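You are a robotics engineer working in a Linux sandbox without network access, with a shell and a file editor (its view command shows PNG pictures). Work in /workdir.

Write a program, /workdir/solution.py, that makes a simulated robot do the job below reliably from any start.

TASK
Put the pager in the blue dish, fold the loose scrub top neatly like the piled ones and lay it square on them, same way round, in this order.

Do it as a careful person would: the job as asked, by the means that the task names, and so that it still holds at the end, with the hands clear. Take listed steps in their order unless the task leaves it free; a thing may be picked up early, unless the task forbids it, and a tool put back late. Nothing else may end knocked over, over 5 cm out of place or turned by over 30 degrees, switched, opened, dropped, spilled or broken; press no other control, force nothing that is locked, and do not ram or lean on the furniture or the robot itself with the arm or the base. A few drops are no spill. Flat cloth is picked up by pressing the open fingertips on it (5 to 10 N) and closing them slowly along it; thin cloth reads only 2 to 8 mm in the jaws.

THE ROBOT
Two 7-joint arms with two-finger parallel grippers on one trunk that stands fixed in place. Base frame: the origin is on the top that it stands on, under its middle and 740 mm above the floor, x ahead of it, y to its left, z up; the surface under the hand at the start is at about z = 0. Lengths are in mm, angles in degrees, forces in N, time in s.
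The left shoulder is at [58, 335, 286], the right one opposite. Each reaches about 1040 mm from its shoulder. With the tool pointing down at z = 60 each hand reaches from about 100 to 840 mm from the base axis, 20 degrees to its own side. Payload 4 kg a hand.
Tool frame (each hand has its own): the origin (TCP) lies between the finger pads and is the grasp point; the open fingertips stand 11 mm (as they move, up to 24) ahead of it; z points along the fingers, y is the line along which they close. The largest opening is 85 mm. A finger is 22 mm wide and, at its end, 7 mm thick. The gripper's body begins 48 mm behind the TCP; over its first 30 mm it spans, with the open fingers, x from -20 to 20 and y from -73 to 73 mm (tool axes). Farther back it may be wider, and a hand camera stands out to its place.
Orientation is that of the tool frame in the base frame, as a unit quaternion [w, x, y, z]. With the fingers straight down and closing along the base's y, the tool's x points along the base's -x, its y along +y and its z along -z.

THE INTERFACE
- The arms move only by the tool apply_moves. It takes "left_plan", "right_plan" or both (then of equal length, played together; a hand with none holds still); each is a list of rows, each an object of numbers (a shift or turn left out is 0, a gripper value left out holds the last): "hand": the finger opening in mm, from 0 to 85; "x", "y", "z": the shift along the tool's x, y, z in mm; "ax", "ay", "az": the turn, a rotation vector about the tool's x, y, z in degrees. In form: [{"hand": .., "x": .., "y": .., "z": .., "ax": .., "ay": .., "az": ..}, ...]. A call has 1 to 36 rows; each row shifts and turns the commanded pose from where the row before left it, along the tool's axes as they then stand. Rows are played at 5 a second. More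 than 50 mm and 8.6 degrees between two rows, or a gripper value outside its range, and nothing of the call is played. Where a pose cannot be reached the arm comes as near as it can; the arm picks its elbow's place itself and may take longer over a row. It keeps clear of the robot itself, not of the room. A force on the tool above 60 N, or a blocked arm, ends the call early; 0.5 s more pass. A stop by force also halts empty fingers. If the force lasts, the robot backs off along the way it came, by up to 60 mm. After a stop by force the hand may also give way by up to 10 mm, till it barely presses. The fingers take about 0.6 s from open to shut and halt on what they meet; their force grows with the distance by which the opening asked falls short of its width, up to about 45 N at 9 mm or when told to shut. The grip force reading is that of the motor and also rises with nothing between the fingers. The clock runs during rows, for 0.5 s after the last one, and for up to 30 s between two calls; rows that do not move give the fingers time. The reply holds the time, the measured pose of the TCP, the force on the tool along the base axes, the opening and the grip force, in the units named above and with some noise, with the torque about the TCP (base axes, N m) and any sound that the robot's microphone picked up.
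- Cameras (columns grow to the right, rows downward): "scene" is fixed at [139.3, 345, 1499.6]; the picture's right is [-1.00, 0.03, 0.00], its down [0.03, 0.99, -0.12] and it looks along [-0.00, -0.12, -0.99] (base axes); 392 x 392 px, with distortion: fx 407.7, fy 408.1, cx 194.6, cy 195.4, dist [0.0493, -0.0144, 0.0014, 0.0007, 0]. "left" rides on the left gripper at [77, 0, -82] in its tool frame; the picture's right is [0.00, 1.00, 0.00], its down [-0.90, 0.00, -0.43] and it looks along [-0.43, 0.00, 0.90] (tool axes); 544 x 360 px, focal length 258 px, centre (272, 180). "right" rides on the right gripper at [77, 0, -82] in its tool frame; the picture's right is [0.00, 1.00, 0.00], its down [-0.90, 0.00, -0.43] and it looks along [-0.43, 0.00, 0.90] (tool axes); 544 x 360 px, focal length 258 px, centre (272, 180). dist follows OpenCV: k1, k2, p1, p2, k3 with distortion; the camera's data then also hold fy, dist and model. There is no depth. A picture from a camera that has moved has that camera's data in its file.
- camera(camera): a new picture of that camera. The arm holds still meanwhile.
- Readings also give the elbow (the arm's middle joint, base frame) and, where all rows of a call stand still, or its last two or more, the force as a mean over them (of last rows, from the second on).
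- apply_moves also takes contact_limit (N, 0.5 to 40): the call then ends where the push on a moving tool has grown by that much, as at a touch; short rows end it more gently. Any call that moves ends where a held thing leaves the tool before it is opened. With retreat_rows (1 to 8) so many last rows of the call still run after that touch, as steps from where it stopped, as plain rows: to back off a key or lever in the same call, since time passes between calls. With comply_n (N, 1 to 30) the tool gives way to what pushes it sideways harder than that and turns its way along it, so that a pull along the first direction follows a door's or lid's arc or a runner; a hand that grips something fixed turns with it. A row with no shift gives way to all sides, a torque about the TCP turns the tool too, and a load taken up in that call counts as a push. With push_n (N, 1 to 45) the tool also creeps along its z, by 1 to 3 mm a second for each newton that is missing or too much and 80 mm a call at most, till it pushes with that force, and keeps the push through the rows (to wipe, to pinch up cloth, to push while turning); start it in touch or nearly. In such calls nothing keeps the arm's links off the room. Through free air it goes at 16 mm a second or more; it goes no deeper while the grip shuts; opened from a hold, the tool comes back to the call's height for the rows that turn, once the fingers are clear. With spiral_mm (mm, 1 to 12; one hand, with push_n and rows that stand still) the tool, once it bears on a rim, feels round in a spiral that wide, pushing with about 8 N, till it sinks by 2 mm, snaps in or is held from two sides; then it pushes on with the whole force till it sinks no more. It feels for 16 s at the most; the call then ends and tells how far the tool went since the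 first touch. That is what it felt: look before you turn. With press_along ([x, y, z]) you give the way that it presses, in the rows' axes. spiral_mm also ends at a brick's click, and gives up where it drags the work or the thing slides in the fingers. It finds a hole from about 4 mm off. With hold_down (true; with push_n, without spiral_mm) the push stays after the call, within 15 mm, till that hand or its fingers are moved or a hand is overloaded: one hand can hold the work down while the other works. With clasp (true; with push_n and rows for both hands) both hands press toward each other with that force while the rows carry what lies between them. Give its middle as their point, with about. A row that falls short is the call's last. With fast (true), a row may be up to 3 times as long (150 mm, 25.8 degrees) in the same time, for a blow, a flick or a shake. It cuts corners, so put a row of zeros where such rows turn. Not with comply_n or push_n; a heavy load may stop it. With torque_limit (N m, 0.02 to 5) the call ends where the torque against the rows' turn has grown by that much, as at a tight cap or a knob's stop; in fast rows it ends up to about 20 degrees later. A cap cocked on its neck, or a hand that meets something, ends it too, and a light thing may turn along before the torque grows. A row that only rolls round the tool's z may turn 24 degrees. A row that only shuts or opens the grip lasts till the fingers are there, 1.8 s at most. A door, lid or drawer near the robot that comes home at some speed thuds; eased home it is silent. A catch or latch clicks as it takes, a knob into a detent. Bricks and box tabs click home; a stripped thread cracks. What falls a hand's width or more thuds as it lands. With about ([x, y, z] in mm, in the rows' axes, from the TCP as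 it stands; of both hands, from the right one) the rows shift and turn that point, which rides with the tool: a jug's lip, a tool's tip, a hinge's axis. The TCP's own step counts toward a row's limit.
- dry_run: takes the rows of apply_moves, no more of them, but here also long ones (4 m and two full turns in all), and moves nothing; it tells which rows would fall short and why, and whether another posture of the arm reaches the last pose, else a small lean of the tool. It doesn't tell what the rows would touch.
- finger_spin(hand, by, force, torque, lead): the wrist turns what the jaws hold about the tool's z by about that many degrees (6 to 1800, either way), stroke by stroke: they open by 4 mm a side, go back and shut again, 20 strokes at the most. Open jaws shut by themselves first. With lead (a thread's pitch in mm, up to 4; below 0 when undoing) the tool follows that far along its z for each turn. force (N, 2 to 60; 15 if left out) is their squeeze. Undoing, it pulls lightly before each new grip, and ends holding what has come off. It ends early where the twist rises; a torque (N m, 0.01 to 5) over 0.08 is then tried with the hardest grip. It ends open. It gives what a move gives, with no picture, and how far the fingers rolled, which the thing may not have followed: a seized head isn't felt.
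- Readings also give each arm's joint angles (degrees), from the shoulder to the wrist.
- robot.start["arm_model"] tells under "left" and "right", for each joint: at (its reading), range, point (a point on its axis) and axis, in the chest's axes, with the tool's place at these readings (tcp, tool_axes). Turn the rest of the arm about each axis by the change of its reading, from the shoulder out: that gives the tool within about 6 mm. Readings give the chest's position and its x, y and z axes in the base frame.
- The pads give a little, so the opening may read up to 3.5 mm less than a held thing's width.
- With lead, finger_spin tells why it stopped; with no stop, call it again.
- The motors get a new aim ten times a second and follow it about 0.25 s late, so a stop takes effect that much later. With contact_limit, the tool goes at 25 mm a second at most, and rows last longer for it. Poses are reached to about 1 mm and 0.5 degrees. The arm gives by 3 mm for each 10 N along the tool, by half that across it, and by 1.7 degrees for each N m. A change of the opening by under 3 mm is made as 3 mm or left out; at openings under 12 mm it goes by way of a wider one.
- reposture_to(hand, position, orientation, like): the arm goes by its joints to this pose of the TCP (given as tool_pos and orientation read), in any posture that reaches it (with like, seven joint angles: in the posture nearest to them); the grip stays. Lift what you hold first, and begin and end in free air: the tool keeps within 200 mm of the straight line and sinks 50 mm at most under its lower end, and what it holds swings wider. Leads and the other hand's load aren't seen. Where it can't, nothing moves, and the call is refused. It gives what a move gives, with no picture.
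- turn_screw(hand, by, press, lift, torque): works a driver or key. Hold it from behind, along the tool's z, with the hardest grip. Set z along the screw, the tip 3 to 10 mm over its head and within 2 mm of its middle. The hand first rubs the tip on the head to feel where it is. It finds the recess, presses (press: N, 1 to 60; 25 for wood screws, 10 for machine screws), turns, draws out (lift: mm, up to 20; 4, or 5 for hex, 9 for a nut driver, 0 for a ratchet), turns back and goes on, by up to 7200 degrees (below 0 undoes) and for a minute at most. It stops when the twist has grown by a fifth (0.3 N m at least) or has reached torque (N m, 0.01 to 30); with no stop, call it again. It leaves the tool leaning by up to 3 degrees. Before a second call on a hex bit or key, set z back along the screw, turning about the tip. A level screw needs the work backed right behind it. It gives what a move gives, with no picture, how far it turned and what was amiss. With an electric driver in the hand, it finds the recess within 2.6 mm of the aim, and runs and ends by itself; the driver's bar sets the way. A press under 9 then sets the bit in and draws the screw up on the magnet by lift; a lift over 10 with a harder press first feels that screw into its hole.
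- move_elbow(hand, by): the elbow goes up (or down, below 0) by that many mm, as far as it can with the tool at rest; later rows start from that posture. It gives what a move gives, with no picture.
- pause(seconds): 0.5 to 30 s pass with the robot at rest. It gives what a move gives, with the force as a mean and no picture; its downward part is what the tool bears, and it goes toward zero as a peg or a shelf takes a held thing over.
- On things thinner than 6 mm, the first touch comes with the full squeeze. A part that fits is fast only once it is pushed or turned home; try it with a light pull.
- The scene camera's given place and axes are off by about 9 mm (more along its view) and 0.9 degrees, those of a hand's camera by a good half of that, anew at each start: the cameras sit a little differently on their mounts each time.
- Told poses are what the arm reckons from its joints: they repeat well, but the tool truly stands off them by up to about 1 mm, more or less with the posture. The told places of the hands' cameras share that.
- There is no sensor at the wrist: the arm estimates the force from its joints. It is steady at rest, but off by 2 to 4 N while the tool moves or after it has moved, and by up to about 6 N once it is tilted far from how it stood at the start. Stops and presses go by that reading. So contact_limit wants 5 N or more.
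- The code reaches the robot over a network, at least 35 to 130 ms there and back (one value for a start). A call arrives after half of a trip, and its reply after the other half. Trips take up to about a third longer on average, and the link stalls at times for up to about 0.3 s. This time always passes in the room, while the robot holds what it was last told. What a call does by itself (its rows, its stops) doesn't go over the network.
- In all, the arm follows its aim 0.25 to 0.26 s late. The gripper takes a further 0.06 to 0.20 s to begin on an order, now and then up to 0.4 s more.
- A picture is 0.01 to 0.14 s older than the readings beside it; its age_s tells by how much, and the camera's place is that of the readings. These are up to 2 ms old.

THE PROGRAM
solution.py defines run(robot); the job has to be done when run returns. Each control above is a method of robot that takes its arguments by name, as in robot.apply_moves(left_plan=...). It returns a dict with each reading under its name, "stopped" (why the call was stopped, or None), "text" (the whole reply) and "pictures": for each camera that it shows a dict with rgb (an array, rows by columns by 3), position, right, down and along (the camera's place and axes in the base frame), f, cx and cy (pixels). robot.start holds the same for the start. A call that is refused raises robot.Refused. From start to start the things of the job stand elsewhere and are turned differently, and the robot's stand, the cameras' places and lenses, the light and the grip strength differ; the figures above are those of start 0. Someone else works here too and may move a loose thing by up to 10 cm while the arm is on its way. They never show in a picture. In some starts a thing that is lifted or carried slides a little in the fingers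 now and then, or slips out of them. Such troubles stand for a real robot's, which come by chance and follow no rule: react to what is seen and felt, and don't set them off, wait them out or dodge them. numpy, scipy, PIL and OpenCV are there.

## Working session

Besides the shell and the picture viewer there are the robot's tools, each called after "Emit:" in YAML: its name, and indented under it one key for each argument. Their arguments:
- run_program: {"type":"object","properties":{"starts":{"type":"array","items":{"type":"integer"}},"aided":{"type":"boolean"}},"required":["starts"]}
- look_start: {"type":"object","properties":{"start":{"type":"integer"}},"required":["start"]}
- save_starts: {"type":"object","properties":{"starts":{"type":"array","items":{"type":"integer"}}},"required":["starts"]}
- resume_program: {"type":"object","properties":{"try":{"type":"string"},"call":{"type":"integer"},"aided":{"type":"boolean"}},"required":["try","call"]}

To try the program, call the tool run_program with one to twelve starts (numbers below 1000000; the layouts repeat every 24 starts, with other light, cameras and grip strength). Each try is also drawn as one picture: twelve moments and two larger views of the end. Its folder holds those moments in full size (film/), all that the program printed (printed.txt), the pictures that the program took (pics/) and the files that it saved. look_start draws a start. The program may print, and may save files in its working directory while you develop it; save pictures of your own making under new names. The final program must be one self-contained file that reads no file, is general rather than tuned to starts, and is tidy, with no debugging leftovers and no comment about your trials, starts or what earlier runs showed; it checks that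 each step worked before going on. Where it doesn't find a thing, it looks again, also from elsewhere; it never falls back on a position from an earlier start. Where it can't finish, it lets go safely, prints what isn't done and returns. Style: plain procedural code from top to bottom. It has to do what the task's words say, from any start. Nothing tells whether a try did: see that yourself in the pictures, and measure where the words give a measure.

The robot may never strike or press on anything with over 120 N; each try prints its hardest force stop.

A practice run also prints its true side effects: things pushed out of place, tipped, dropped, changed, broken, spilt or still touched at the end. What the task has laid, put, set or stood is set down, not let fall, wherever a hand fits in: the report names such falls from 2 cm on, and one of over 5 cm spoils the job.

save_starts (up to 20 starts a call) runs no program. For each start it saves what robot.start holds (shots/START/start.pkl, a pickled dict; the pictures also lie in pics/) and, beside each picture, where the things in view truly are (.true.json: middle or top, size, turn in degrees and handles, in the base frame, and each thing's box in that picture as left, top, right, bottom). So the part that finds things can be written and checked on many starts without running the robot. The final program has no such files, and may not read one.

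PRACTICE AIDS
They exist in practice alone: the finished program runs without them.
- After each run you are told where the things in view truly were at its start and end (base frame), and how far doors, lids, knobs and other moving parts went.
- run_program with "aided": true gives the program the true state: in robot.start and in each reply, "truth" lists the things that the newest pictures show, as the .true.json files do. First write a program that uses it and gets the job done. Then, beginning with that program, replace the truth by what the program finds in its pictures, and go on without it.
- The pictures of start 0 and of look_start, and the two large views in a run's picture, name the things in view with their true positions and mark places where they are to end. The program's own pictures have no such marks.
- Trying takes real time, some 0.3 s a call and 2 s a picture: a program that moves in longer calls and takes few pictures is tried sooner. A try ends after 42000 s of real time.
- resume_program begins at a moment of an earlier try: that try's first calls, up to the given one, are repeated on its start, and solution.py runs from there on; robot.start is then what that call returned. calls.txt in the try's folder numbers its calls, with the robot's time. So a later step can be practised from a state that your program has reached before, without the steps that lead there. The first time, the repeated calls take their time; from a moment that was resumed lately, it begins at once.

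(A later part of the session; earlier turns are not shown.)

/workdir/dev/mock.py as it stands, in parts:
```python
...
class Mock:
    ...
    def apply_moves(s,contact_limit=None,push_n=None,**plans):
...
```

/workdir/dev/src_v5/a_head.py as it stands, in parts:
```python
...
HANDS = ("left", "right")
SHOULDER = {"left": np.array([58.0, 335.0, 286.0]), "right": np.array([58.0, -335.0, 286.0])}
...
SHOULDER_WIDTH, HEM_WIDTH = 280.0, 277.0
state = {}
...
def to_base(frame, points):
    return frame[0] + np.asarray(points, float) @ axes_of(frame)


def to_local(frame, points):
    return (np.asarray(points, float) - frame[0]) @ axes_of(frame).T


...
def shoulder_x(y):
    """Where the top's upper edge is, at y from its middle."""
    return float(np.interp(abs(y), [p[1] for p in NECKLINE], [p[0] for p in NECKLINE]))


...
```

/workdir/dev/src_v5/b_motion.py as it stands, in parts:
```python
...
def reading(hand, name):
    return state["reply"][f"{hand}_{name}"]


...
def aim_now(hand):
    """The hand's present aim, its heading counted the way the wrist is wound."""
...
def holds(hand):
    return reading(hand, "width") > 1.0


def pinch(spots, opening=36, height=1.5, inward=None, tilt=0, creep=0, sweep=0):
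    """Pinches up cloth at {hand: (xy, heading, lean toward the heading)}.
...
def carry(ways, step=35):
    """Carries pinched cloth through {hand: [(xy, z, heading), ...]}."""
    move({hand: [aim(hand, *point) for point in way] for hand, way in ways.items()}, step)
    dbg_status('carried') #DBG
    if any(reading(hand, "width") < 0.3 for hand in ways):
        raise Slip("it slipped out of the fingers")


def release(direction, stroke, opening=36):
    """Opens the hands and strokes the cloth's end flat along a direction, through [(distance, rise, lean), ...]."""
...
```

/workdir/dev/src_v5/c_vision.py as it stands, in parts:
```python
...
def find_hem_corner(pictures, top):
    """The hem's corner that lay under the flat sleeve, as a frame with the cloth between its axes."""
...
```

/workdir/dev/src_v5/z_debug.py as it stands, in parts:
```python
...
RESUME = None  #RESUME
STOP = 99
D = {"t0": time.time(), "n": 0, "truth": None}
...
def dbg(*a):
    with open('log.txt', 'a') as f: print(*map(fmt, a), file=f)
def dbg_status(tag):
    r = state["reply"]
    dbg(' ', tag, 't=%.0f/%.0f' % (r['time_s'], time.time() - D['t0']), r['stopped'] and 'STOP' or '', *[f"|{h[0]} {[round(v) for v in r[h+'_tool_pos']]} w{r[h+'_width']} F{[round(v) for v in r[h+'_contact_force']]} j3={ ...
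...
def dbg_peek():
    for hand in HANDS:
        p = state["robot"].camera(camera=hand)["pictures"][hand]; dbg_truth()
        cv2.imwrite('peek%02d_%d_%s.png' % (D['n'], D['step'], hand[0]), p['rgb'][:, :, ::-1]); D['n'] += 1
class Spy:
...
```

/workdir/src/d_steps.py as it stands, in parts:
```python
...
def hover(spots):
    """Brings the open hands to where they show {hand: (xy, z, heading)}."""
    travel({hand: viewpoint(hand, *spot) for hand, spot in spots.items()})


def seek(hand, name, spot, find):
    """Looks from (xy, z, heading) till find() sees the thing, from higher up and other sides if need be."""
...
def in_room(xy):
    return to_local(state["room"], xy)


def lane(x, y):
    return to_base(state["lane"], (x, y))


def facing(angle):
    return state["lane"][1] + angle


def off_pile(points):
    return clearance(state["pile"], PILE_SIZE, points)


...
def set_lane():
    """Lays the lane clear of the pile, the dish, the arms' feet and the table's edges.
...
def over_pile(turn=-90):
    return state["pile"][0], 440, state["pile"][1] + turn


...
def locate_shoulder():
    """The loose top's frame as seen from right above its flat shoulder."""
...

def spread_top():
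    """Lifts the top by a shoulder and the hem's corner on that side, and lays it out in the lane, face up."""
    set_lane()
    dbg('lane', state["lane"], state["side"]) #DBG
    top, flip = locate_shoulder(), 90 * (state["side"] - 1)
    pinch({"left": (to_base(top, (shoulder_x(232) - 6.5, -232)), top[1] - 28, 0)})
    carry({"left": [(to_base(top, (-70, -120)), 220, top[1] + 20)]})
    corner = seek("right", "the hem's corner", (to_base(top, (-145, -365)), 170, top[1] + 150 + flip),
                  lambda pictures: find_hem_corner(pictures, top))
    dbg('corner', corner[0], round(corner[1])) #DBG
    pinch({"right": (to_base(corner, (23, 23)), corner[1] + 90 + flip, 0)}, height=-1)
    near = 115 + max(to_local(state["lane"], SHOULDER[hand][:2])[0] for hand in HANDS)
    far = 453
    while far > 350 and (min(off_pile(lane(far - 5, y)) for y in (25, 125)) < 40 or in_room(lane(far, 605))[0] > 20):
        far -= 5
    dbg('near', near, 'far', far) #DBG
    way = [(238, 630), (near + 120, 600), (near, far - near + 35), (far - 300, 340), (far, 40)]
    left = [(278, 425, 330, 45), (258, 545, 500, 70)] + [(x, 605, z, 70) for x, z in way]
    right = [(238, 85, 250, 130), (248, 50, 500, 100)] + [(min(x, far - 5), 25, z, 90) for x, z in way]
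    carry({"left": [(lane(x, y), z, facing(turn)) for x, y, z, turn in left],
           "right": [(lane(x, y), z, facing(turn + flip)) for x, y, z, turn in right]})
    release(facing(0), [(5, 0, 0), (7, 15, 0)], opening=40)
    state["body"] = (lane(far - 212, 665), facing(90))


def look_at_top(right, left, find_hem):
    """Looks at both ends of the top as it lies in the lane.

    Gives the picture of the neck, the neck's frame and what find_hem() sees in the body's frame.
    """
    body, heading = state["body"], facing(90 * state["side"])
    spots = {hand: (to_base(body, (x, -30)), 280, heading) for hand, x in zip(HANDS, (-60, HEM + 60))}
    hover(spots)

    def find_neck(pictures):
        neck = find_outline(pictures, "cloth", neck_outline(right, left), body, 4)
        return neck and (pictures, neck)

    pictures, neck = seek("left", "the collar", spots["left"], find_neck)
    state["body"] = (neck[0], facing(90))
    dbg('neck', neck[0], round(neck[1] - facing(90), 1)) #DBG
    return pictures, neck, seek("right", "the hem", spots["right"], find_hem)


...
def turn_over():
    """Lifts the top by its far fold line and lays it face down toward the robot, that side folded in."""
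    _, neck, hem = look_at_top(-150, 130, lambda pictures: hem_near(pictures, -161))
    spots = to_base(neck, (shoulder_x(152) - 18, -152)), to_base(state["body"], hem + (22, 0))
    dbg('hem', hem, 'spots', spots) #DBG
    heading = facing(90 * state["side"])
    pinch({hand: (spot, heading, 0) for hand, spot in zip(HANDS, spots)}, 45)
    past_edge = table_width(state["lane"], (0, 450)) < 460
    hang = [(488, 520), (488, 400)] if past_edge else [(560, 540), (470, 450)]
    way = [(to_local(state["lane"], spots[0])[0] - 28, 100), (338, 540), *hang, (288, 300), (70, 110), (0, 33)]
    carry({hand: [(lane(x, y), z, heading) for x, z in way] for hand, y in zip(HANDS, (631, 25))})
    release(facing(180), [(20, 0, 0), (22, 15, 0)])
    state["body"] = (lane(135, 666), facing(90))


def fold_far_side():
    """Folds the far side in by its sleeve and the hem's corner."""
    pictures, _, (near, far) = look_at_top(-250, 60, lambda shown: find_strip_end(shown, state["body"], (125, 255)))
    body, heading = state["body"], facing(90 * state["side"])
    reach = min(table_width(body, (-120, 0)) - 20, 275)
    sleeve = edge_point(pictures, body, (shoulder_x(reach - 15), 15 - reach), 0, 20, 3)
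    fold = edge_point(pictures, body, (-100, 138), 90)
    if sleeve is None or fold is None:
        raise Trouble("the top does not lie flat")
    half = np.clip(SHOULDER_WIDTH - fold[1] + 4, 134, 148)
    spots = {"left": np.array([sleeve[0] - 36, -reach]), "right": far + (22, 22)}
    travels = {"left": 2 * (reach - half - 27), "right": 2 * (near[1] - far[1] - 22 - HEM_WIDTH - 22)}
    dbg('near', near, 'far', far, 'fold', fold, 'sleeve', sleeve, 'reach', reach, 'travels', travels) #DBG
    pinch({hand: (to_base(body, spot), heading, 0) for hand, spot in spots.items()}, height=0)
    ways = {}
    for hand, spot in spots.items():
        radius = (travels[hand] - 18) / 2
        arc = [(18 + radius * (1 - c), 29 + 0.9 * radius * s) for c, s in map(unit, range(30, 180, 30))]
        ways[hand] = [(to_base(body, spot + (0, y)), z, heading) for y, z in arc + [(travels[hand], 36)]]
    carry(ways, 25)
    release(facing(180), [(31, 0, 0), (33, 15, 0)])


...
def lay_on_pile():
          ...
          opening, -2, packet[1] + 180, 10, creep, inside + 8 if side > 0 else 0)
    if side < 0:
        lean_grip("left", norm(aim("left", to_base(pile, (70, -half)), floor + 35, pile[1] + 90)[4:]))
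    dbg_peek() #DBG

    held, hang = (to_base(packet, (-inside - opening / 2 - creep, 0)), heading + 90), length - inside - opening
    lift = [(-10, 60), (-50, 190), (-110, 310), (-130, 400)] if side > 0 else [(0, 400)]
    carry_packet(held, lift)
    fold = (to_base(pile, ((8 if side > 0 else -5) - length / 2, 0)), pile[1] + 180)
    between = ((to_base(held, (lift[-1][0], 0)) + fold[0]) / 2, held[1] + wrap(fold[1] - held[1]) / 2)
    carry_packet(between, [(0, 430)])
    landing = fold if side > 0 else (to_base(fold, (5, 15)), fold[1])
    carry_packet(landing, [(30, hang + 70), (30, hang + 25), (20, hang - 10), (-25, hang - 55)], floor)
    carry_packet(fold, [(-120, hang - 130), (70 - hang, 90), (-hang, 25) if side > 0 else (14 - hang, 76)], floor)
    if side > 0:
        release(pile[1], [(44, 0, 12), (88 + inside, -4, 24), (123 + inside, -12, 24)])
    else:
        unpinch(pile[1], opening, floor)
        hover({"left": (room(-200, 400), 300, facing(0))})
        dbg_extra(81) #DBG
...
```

```bash
cd /workdir; python3 - <<'E'
import re
p='src/d_steps.py'; s=open(p).read()
old=s[s.index('def spread_top():'):s.index('def look_at_top(')]
new='''def take_hem_corner(top, flip):
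    """Lifts the held shoulder off the hem's corner that lies under it, and pinches that with the other hand."""
    carry({"left": [(to_base(top, (-70, -120)), 220, top[1] + 20)]})
    corner = seek("right", "the hem's corner", (to_base(top, (-145, -365)), 170, top[1] + 150 + flip),
                  lambda pictures: find_hem_corner(pictures, top))
    dbg('corner', corner[0], round(corner[1])) #DBG
    pinch({"right": (to_base(corner, (23, 23)), corner[1] + 90 + flip, 0)}, height=-1)


def spread_top():
    """Lifts the top by a shoulder and the hem's corner on that side, and lays it out in the lane, face up."""
    set_lane()
    dbg('lane', state["lane"], state["side"]) #DBG
    near = 115 + max(to_local(state["lane"], SHOULDER[hand][:2])[0] for hand in HANDS)
    far, flip = 453, 90 * (state["side"] - 1)
    while far > 350 and (min(off_pile(lane(far - 5, y)) for y in (25, 125)) < 40 or in_room(lane(far, 605))[0] > 20):
        far -= 5
    dbg('near', near, 'far', far) #DBG
    way = [(238, 630), (near + 120, 600), (near, far - near + 35), (far - 300, 340), (far, 40)]
    left = [(278, 425, 330, 45), (258, 545, 500, 70)] + [(x, 605, z, 70) for x, z in way]
    right = [(238, 85, 250, 130), (248, 50, 500, 100)] + [(min(x, far - 5), 25, z, 90) for x, z in way]

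    if aim_now("right")[2] < 180:
        hover({"right": over_pile()})
    top = locate_shoulder()
    pinch({"left": (to_base(top, (shoulder_x(232) - 6.5, -232)), top[1] - 28, 0)})
    for tries_left in (2, 1, 0):
        take_hem_corner(top, flip)
        try:
            carry({"left": [(lane(x, y), z, facing(turn)) for x, y, z, turn in left],
                   "right": [(lane(x, y), z, facing(turn + flip)) for x, y, z, turn in right]})
            break
        except Slip as slip:
            if not (tries_left and holds("left")):
                raise
            print(f"Taking the hem's corner anew: {slip}.")
            dbg_status('SLIP'); dbg_peek() #DBG
    release(facing(0), [(5, 0, 0), (7, 15, 0)], opening=40)
    state["body"] = (lane(far - 212, 665), facing(90))


'''
s=s.replace(old,new)
s=s.replace("to_base(neck, (shoulder_x(152) - 18, -152))","to_base(neck, (shoulder_x(150) - 18, -150))")
s=s.replace("half = np.clip(SHOULDER_WIDTH - fold[1] + 4, 134, 148)","half = np.clip(SHOULDER_WIDTH - fold[1] - 4, 130, 142)")
s=s.replace("fold = (to_base(pile, ((8 if side > 0 else -5) - length / 2, 0)), pile[1] + 180)","fold = (to_base(pile, ((8 if side > 0 else -5) - length / 2, -4)), pile[1] + 180)")
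s=s.replace("(to_base(fold, (5, 15)), fold[1])","(to_base(fold, (5, 23)), fold[1])")
open(p,'w').write(s)
p='src/b_motion.py'; s=open(p).read()
s=s.replace('return reading(hand, "width") > 1.0','return 1.0 < reading(hand, "width") < 25')
open(p,'w').write(s)
E
grep -h "pinch t=" runs/0[3-8]*/log.txt | grep -o " w[0-9.]*" | sort -k1.3n -t w -k2 -n | awk '{w=substr($1,2)+0; if (w>10 && w<80) print w}' | sort -n | uniq -c | tail -30; cat dev/mock.py | head -70
```

```text
      2 10.1
      1 10.4
      5 10.5
      1 10.7
      1 10.8
      1 10.9
      2 11.1
      1 11.2
      1 12
      1 12.3
      1 12.4
      1 12.9
exec(open('/workdir/dev/off.py').read())
os.makedirs('/tmp/mock',exist_ok=True); os.chdir('/tmp/mock')
B=len(sys.argv)>1 and sys.argv[1]=='B'
W=(np.array([230,-540.]) if B else np.zeros(2),44.6 if B else 0)
def w(p): return to_base(W,p)
def wf(p,a): return (w(p),W[1]+a)
SC=dict(pile=wf((370,-320),184),dish=wf((390,640),150),pager=wf((170,-70),83),top=wf((513,298),0))
if B:
    L=int(sys.argv[2]); T=truth(L); p=T.get('folded teal scrub top49'); d=T.get('blue dish') or {3:dict(centre=[124,208],yaw=150),16:dict(centre=[76,154],yaw=146),19:dict(centre=[46,163],yaw=144)}[L]
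    W=(456*unit(44.8)-598*unit(44.8),44.8)
    SC=dict(pile=(np.array(p['centre'][:2]),p['yaw']+90),dish=(np.array(d['centre'][:2]),d['yaw']+90),pager=(np.array([440,-450.]),20),top=(np.array(T['teal scrub top']['neck'][:2]),44.8))
exec(os.environ.get('SC',''))
class Mock:
    class Refused(Exception): pass
    def __init__(s):
        s.p={'left':np.array([442,624,279.]),'right':np.array([375,23,295.])}; s.R={h:orientation(180,(0,0)) for h in HANDS}
        s.w={h:85.2 for h in HANDS}; s.t=0; s.rel={'left':140,'right':133}; s.start=dict(s.reply(None),pictures={}); s.held=None
    def reply(s,stop):
        r={'time_s':s.t,'stopped':stop,'text':''}
        for h in HANDS:
            q=Rotation.from_matrix(s.R[h]).as_quat(); r.update({h+'_tool_pos':list(s.p[h]),h+'_orientation':[q[3],*q[:3]],h+'_width':s.w[h],h+'_contact_force':[0,0,0],h+'_joint angles':[0]*6+[s.rel[h]*(-1 if h=='left' else 1)]})
        return r
    def apply_moves(s,contact_limit=None,push_n=None,**plans):
        stop=None; assert len({len(v) for v in plans.values()})==1
        for k,rows in plans.items():
            h=k[:-5]; assert 1<=len(rows)<=36; worst=0; ml=0; mr=0
            for r in rows:
                d=np.array([r['x'],r['y'],r['z']]); a=np.array([r['ax'],r['ay'],r['az']]); assert norm(d)<=50 and norm(a)<=8.6
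                s.p[h]=s.p[h]+s.R[h]@d; s.R[h]=s.R[h]@Rotation.from_rotvec(a,degrees=True).as_matrix()
                if 'hand' in r:
                    assert 0<=r['hand']<=85; s.w[h]=max(r['hand'],4)
                    if r['hand']==37: s.w[h]=45; s.held=h
                    elif s.held==h: s.held=None; SC['pager']=(s.p[h][:2].copy(),azimuth(s.R[h][:,0]))
                ln=np.degrees(np.arccos(np.clip(-s.R[h][2,2],-1,1)))*unit(azimuth(s.R[h][:,2])); hd=-azimuth(orientation(0,ln).T@s.R[h][:,0])
                s.rel[h]+=wrap(hd-outward(h,s.p[h])-s.rel[h]); worst=max(worst,strain(h,s.p[h],ln[None])[0]); ml=max(ml,norm(ln)); mr=max(mr,abs(s.rel[h]))
                if contact_limit and D['step']==2 and s.p[h][2]<72: stop='contact'; break
            if worst>2500 or ml>25 or mr>160: print('      !',h,s.p[h].round(),'strain',round(worst**.5),'lean',round(ml),ln.round(),'rel',round(mr))
        s.t+=len(rows)*.2+.5; return s.reply(stop)
    def reposture_to(s,hand,position,orientation,like):
        w,x,y,z=orientation; s.p[hand]=np.array(position); s.R[hand]=Rotation.from_quat([x,y,z,w]).as_matrix(); return s.reply(None)
    def camera(s,camera):
        h=camera; A=s.R[h]@TC; pic=dict(position=s.p[h]+s.R[h]@[77,0,-82.],right=A[:,0],down=A[:,1],along=A[:,2],f=258.,cx=272.,cy=180.)
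        v,u=np.mgrid[:360,:544]; ray=A[:,2]+((u-272)/258)[...,None]*A[:,0]+((v-180)/258)[...,None]*A[:,1]
        def at(z): return pic['position'][:2]+ray[...,:2]*((z-pic['position'][2])/np.minimum(ray[...,2],-1e-3))[...,None]
        im=np.full((360,544,3),190,'u1'); im[to_local(W,at(0))[...,0]>598]=90
        def poly(fr,pts,z,c):
            m=np.zeros((1600,1600),'u1'); cv2.fillPoly(m,[np.round(np.array(pts)+800).astype('i4')],1)
            L=(to_local(fr,at(z))+800).astype('f4'); im[cv2.remap(m,L[...,0],L[...,1],cv2.INTER_NEAREST)>0]=c
        teal=(70,150,140); st=D['step']; b=state.get('body'); text=lambda fr,c,z:poly((to_base(fr,c),fr[1]),rectangle((12,100)),z,(240,240,240))
        if st<=3:
            poly(SC['top'],neck_outline(-364,120)+[(-300,200),(-380,-260),(-281,-290)],4,teal); text(SC['top'],LETTERING,6)
            if s.w['left']<10: poly((to_base(SC['top'],(-140,-380)),SC['top'][1]+65),[(0,0),(400,0),(0,220)],2,teal)
        if st==4: poly(b,neck_outline(-190,220)+[(-660,220),(-660,-200)],4,teal)
        if st==5: poly(b,neck_outline(-310,135)+[(-660,135),(-660,-250),(-263,-250),(-280,-310)],4,teal)
        if st==6:
            if s.w['left']<10: b=(to_base((room(-382,230),state['room'][1]+8),(660,0)),state['room'][1]+8) if B else (to_base(b,(-268,6)),b[1])
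            poly(b,neck_outline(-141,141)+[(-660,136),(-660,-136)],6,teal)
        if st==8: poly((to_base(state['packet'],(165,0)),state['packet'][1]),neck_outline(-141,141)+[(-352,138),(-352,-138)],12,teal)
        poly(SC['dish'],rectangle(DISH_SIZE),20,(20,60,170)); poly(SC['pile'],PILE_OUTLINE,50,teal); text(SC['pile'],(-16,-72),60)
        if not s.held:
            poly(SC['pager'],rectangle(PAGER_SIZE),20,(30,30,30)); poly((to_base(SC['pager'],(0,7)),SC['pager'][1]),rectangle((60,20)),20,(175,195,150))
        pic['rgb']=im; return {'pictures':{h:pic}}
run(Mock())
```

```bash
cd /workdir; python3 - <<'E'
p='src/d_steps.py'; s=open(p).read()
s=s.replace('''    if aim_now("right")[2] < 180:
        hover({"right": over_pile()})
''','''    if aim_now("right")[2] < 180:  # so low it would be in the left hand's way
        hover({"right": over_pile()})
''')
open(p,'w').write(s)
E
cat > dev/x_inject.py <<'E'

# emulated slips: {(step, nth carry of that step): (hand, row)} by the order in which the tries begin
VARIANTS = eval(open('/workdir/dev/inject.txt').read())
_carry, _run = carry, run
def carry(ways, step=35):
    key = (D['step'], D['carries'].get(D['step'], 0)); D['carries'][D['step']] = key[1] + 1
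    D['slip'] = D['inject'].get(key)
    _carry(ways, step)
def slipping(s, **k):
    s.calls += 1
    if not D.get('slip'): return s.robot.apply_moves(**k)
    hand, row = D['slip']; D['slip'] = None; dbg('  INJECT', hand, row)
    k = {name: [dict(r) for r in rows[:row]] + [dict(x=0)] * 3 for name, rows in k.items()}
    k[hand + '_plan'][row - 2]['hand'] = 16.0
    s.robot.apply_moves(**k); s.calls += 1
    r = s.robot.apply_moves(**{hand + '_plan': [dict(hand=0.0)]})
    return dict(r, stopped='emulated: the held thing left the tool')
Spy.apply_moves = slipping
def run(robot):
    global STOP, RESUME
    number = int(os.getcwd().split('start')[-1].split('/')[0]) if 'start' in os.getcwd() else None
    dbg('cwd', os.getcwd(), number)
    if number not in VARIANTS:
        for i, n in enumerate(VARIANTS):
            try: os.mkdir(f'/workdir/dev/var/{i}'); number = n; break
            except FileExistsError: pass
    D['inject'] = VARIANTS[number]; D['carries'] = {}; STOP = D['inject'].get('stop', 99); dbg('variant', number, str(D['inject']))
    _run(robot)
E
cat > dev/inject.txt <<'E'
{212: {(3,0):('left',4), (8,0):('left',4)},
 213: {(3,1):('right',4), (4,0):('right',5), (8,0):('right',5)},
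 208: {(4,0):('left',5), (8,0):('left',4)},
 214: {(5,0):('left',4), (6,0):('left',5)}}
E
rm -rf dev/var; mkdir dev/var
dev/build.sh; python3 dev/mock.py 2>&1 | tail -5; python3 dev/mock.py B 15 2>&1 | tail -5; cat dev/off.py | head -20; dev/exp.sh dev/x_inject.py
```

```text
1352 solution.py
      ! right [ 164. -432.   94.] strain 0 lean 26 [-26.   0.] rel 64
      ! right [ 164. -432.  179.] strain 0 lean 26 [-26.   0.] rel 44
== 9 checking that it lies square calls 96 t=162/7
lettering [-7.2  2.4] 0.04324 overhang [-9.8 -3.1]
The pager is in the dish and the folded top lies on the pile.
      ! right [ 625. -468.  440.] strain 9 lean 12 [9. 3.] rel 162
lettering [-4.9 -2.6] -0.009641 overhang [-12.1   2.4]
      ! right [ 700. -398.  320.] strain 0 lean 8 [4. 0.] rel 160
      ! right [ 654. -511.  320.] strain 0 lean 3 [-0. -0.] rel 165
The pager is in the dish and the folded top lies on the pile.
"""offline helpers: load saved pictures through the program's own vision"""
import sys,json,glob,pickle,numpy as np,cv2,os
np.set_printoptions(precision=1,suppress=True,linewidth=200)
for f in sorted(glob.glob('/workdir/src/[a-z]_*.py')): exec(compile(open(f).read(),f,'exec'))
TC=np.array([[0,1,0],[-.9026,0,-.4305],[-.4305,0,.9026]]).T
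def raw(f):
    if f.endswith('.pkl'): return pickle.load(open(f,'rb'))
    p={k:(np.array(v) if isinstance(v,list) else v) for k,v in json.load(open(f[:-4]+'.json')).items()}
    p['rgb']=cv2.imread(f)[:,:,::-1].copy(); return p
def cam_axes(p): return np.stack([p['right'],p['down'],p['along']],1)
def mount(start,hand):
    p=start['pictures'][hand]; q=start[hand+'_orientation']; R=Rotation.from_quat([*q[1:],q[0]]).as_matrix()
    return R.T@(p['position']-np.array(start[hand+'_tool_pos'])),R.T@cam_axes(p)
def tool_of(p,m=(np.array([77,0,-82.]),TC)):
    R=cam_axes(p)@np.linalg.inv(m[1]); return p['position']-R@m[0],R
SURVEYS=[192,29,30,32,34,36,38,46,75,39,40,43]
def survey_pics(s,fix=True):
    out=[]
    for n in ('004_left','005_right'):
        p=raw(f'/workdir/runs/021_start{s}/pics/{n}.png'); pose=tool_of(p); p0=raw(f'/workdir/runs/021_start{s}/pics/000{n[3:]}.png'); e=mount_error(p0,tool_of(p0),85.2); e2=mount_error(p,pose,85.2)
built
```

Emit:
run_program:
  starts: [212,213,208,214]
  aided: true

```text
start 212: the program ran to its end; ended at 119 s after 62 calls; force stops 0; side effects: none; picture: runs/083_start212/film.png
truly, at the start (base frame, mm): pager middle [114.0, -29.0, 10.0], turned 87.0 degrees; dish top [208.0, 620.0, 4.0], turned 112.0 degrees; teal scrub top middle [287.0, 248.0, 7.0], its own corners (two of the hem, then the upper outer ends) [[528.0, 398.0, 2.0], [353.0, -66.0, 2.0], [368.0, -54.0, 5.0], [234.0, 306.0, 9.0]], the middle of its top edge [468.0, 317.0, 6.0], 49% lying open; blue dish middle [208.0, 620.0, 13.0], turned 112.0 degrees; folded teal scrub top middle [398.0, -302.0, 49.0], turned 90.0 degrees; folded teal scrub top middle [388.0, -298.0, 29.0], turned 91.0 degrees; folded teal scrub top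 middle [381.0, -301.0, 9.0], turned 89.0 degrees
truly, at the end (base frame, mm): pager middle [206.0, 620.0, 14.0], turned -68.0 degrees; dish top [208.0, 620.0, 4.0], turned 112.0 degrees; teal scrub top middle [396.0, 235.0, 3.0], its own corners (two of the hem, then the upper outer ends) [[261.0, -157.0, 2.0], [624.0, -60.0, -64.0], [595.0, 501.0, 2.0], [425.0, 350.0, 1.0]], the middle of its top edge [286.0, 528.0, 2.0], 76% lying open; folded teal scrub top middle [398.0, -302.0, 49.0], turned 90.0 degrees; folded teal scrub top middle [388.0, -298.0, 29.0], turned 91.0 degrees; folded teal scrub top middle [381.0, -301.0, 9.0], turned 89.0 degrees
Taking the top anew: it slipped out of the fingers.
Stopped: could not find the collar. Not done: turning it over, folding its far side, folding it across, turning the packet, laying it on the pile, checking that it lies square.

start 213: the program ran to its end; ended at 122 s after 68 calls; force stops 0; side effects: none; picture: runs/083_start213/film.png
truly, at the start (base frame, mm): pager middle [174.0, -117.0, 10.0], turned 79.0 degrees; dish top [434.0, 658.0, 4.0], turned 53.0 degrees; teal scrub top middle [331.0, 283.0, 7.0], its own corners (two of the hem, then the upper outer ends) [[587.0, 407.0, 2.0], [363.0, -36.0, 2.0], [380.0, -25.0, 5.0], [285.0, 347.0, 9.0]], the middle of its top edge [519.0, 333.0, 6.0], 49% lying open; blue dish middle [434.0, 658.0, 13.0], turned 53.0 degrees; folded teal scrub top middle [367.0, -296.0, 49.0], turned 97.0 degrees; folded teal scrub top middle [358.0, -297.0, 29.0], turned 98.0 degrees; folded teal scrub top middle [353.0, -304.0, 9.0], turned 95.0 degrees
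truly, at the end (base frame, mm): pager middle [435.0, 655.0, 14.0], turned -127.0 degrees; dish top [435.0, 658.0, 4.0], turned 53.0 degrees; teal scrub top middle [396.0, 305.0, 9.0], its own corners (two of the hem, then the upper outer ends) [[240.0, -51.0, 2.0], [562.0, -33.0, 5.0], [451.0, 486.0, 1.0], [390.0, 436.0, 1.0]], the middle of its top edge [416.0, 583.0, 2.0], 61% lying open; blue dish middle [435.0, 658.0, 13.0], turned 53.0 degrees
Taking the hem's corner anew: it slipped out of the fingers.
Taking the top anew: it slipped out of the fingers.
Stopped: could not find the hem. Not done: turning it over, folding its far side, folding it across, turning the packet, laying it on the pile, checking that it lies square.

start 208: the program ran to its end; ended at 306 s after 146 calls; force stops 0; side effects: none; picture: runs/083_start208/film.png
truly, at the start (base frame, mm): pager middle [467.0, -475.0, 10.0], turned 148.0 degrees; dish top [76.0, 154.0, 4.0], turned 146.0 degrees; teal scrub top middle [306.0, -88.0, 7.0], its own corners (two of the hem, then the upper outer ends) [[390.0, 183.0, 2.0], [561.0, -282.0, 2.0], [565.0, -263.0, 5.0], [228.0, -79.0, 9.0]], the middle of its top edge [397.0, 83.0, 6.0], 49% lying open; folded teal scrub top middle [765.0, -453.0, 49.0], turned 144.0 degrees; blue dish middle [76.0, 154.0, 13.0], turned 146.0 degrees; folded teal scrub top middle [758.0, -459.0, 29.0], turned 145.0 degrees; folded teal scrub top middle [762.0, -469.0, 9.0], turned 142.0 degrees
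truly, at the end (base frame, mm): pager middle [79.0, 151.0, 14.0], turned -34.0 degrees; dish top [76.0, 154.0, 4.0], turned 146.0 degrees; teal scrub top middle [520.0, -136.0, 17.0], its own corners (two of the hem, then the upper outer ends) [[472.0, -214.0, 39.0], [393.0, -87.0, 33.0], [494.0, -200.0, 12.0], [545.0, -236.0, 9.0]], the middle of its top edge [424.0, -199.0, 2.0], 24% lying open; folded teal scrub top middle [758.0, -459.0, 29.0], turned 145.0 degrees; folded teal scrub top middle [765.0, -453.0, 49.0], turned 144.0 degrees; folded teal scrub top middle [762.0, -469.0, 9.0], turned 142.0 degrees
Taking the top anew: it slipped out of the fingers.
Taking the top anew: it slipped out of the fingers.
Stopped: the fingers could not pinch up the cloth. Not done: laying it on the pile, checking that it lies square.

start 214: the program ran to its end; ended at 208 s after 97 calls; force stops 0; side effects: none; picture: runs/083_start214/film.png
truly, at the start (base frame, mm): pager middle [78.0, -157.0, 10.0], turned -135.0 degrees; dish top [421.0, 606.0, 4.0], turned 59.0 degrees; teal scrub top middle [327.0, 241.0, 7.0], its own corners (two of the hem, then the upper outer ends) [[579.0, 374.0, 2.0], [370.0, -76.0, 2.0], [387.0, -66.0, 5.0], [279.0, 303.0, 9.0]], the middle of its top edge [513.0, 298.0, 6.0], 49% lying open; blue dish middle [421.0, 606.0, 13.0], turned 59.0 degrees; folded teal scrub top middle [400.0, -301.0, 49.0], turned 90.0 degrees; folded teal scrub top middle [391.0, -297.0, 29.0], turned 91.0 degrees; folded teal scrub top middle [384.0, -300.0, 9.0], turned 88.0 degrees
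truly, at the end (base frame, mm): pager middle [417.0, 598.0, 14.0], turned 74.0 degrees; dish top [421.0, 606.0, 4.0], turned 59.0 degrees; teal scrub top middle [303.0, 249.0, 7.0], its own corners (two of the hem, then the upper outer ends) [[352.0, -105.0, 19.0], [225.0, -90.0, 40.0], [361.0, 432.0, 5.0], [390.0, 456.0, 14.0]], the middle of its top edge [312.0, 550.0, 2.0], 53% lying open; blue dish middle [421.0, 606.0, 13.0], turned 59.0 degrees
Taking the top anew: it slipped out of the fingers.
Taking the top anew: it slipped out of the fingers.
Stopped: could not find the hem. Not done: folding it across, turning the packet, laying it on the pile, checking that it lies square.
```

```bash
cd /workdir; for s in 212 213; do echo "#### $s"; sed -n '/== 3/,$p' runs/083_start$s/log.txt | cut -c1-190; done
```

```text
#### 212
== 3 spreading the top calls 28 t=55/56
lane ([ 179. -114.] 3) 1
near 17.66 far 453
  outline cloth moved [ 1.1 -3.2] 0.7 share 1
  pinch t=67/176  |l [430, 78, 26] w3.2 F[0, 0, 9] j3=-32 |r [396, -296, 220] w85.1 F[0, 0, -1] j3=18
  INJECT left 4
   STOPPED emulated: the held thing left the tool
   SHORT left 98.8 20.5 [414. 189. 220.  23.   0.   0.] (3.9 30.2 -33.3 108.1 21.8 48.2 -51.1)
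  SLIP t=70/222 STOP |l [420, 142, 134] w0.0 F[1, 0, -1] j3=-33 |r [396, -296, 220] w85.1 F[0, 1, -1] j3=18
   TRUE H- (532 382 2) H+ (361 -62 2) T+ (410 7 1) T- (237 298 9) neck (469 297 6) top 48
lane ([ 179. -114.] 3) 1
near 17.66 far 453
  outline cloth moved [ -2.9 -22.5] -1.1 share 0.55
  mount left [-4.2  3.6 -2.1  0.5]
  outline cloth moved [ 1.6 -2.9] 0.1 share 0.61
  pinch t=86/302  |l [417, 59, 28] w2.9 F[0, -1, 7] j3=-33 |r [396, -296, 220] w85.1 F[0, 0, -1] j3=18
  carried t=88/323  |l [407, 173, 218] w2.9 F[0, 0, 0] j3=-34 |r [396, -296, 220] w85.1 F[0, 1, -1] j3=18
   TRUE H- (532 382 2) H+ (374 -51 3) T+ (429 165 162) T- (237 298 9) neck (469 297 6) top 209
  mount right [ 7.5  3.9  2.4 -0.4]
  outline cloth moved [-0.9 -1.9] 9.3 share 1
corner [373.1 -48.8] 75
  pinch t=96/389  |l [407, 173, 218] w2.9 F[0, 0, 0] j3=-34 |r [358, -18, 26] w4.0 F[-1, 1, 7] j3=-5
  carried t=107/581  |l [600, 513, 39] w2.4 F[0, -1, 1] j3=-5 |r [625, -64, 39] w4.0 F[0, 1, 2] j3=6
== 4 turning it over calls 56 t=111/631
   TRUE H- (261 -157 2) H+ (624 -60 -64) T+ (595 501 2) T- (425 350 1) neck (286 528 2) top 25
  outline cloth moved [-24.4 -39.8] -7.1 share 0.43
  not seen: the collar
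  outline cloth moved [-23.5 -41. ] -7.1 share 0.43
  not seen: the collar
  outline cloth moved [-24.6 -40. ] -8.5 share 0.53
  not seen: the collar
#### 213
== 3 spreading the top calls 25 t=48/47
lane ([173. -87.] 2) 1
near 14.8 far 453
  outline cloth moved [ 0.1 -1.7] 0.3 share 0.98
  pinch t=59/153  |l [457, 98, 26] w2.8 F[0, 0, 8] j3=-11 |r [368, -290, 217] w85.3 F[-1, 1, 0] j3=24
  carried t=62/199  |l [450, 211, 214] w2.8 F[0, 1, -1] j3=-2 |r [368, -290, 217] w85.3 F[-2, 1, 0] j3=24
   TRUE H- (589 395 2) H+ (371 -32 2) T+ (463 181 68) T- (287 341 10) neck (519 323 22) top 204
  outline cloth moved [-2.2 -2.3] 1.6 share 1
corner [369.8 -30.7] 64
  pinch t=70/317  |l [450, 211, 215] w2.8 F[0, 1, -1] j3=-2 |r [360, 2, 26] w4.1 F[-2, 1, 8] j3=2
  INJECT right 4
   STOPPED emulated: the held thing left the tool
   SHORT left 263.7 37.9 [328. 524. 317.  72.   0.   0.] (9.1 12.1 3.9 97.7 -0.9 70.2 -39.1)
   SHORT right 181.4 49.1 [348. -56. 317.  92.   0.   0.] (49.5 30.7 6.4 96.1 -4.3 53.6 99.6)
  SLIP t=74/357 STOP |l [442, 289, 281] w2.8 F[-2, -2, -1] j3=4 |r [387, 3, 150] w0.0 F[-1, 1, 0] j3=6
   TRUE H- (595 391 2) H+ (397 -44 2) T+ (467 262 136) T- (295 322 22) neck (519 354 67) top 270
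  carried t=76/378  |l [452, 212, 220] w2.8 F[0, 0, -1] j3=-2 |r [387, 3, 150] w0.0 F[-1, 1, 0] j3=6
   TRUE H- (595 391 2) H+ (397 -44 2) T+ (463 186 74) T- (296 318 9) neck (527 318 27) top 210
  outline cloth moved [-0.4 -5. ] 2.5 share 0.9
corner [397.  -42.3] 65
  pinch t=82/469  |l [452, 212, 221] w2.8 F[-2, 1, -1] j3=-2 |r [388, -10, 26] w2.4 F[0, -2, 7] j3=1
  carried t=93/654  |l [605, 533, 40] w2.8 F[-1, 0, 0] j3=20 |r [619, -46, 39] w2.4 F[-2, 0, 0] j3=11
== 4 turning it over calls 48 t=98/685
   TRUE H- (229 -57 14) H+ (606 -66 3) T+ (512 479 1) T- (367 434 1) neck (381 579 2) top 38
  outline cloth moved [-6.8 13.6] -3.9 share 0.76
neck [377.3 578.8] -3.9
  mount right [-4.3 -3.2 11.   0.1]
hem [-650.5 -161. ] spots ([526.  536.3] [560.1 -43.7])
  pinch t=105/757  |l [526, 538, 26] w3.2 F[0, 0, 7] j3=23 |r [561, -43, 26] w3.6 F[-1, 1, 8] j3=11
  INJECT right 5
   STOPPED emulated: the held thing left the tool
   SHORT left 161.7 1.7 [342. 550. 216.  92.   0.   0.] (-9.6 32.7 27.9 92.8 -17.8 57.1 -49.2)
   SHORT right 161.2 2.3 [363. -55. 216.  92.   0.   0.] (38.4 36.1 12.5 83.4 -9.2 59.2 68)
  SLIP t=108/815 STOP |l [495, 555, 164] w3.2 F[-1, 0, -2] j3=28 |r [516, -52, 164] w0.0 F[-1, 2, -2] j3=12
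   TRUE H- (240 -51 2) H+ (562 -33 5) T+ (462 493 1) T- (391 436 1) neck (411 588 23) top 154
   STOPPED stopped in row 1 (left hand): the force on the tool changed by as much as was asked; the c
   TRUE H- (240 -51 2) H+ (562 -33 5) T+ (451 486 1) T- (390 436 1) neck (416 583 2) top 50
  outline cloth moved [  2.3 -36.2] -8.1 share 0.8
neck [413.4 582.3] -8.1
  mount right [-4.6 -2.9 10.5 -0.1]
  not seen: the hem
  not seen: the hem
  not seen: the hem
```

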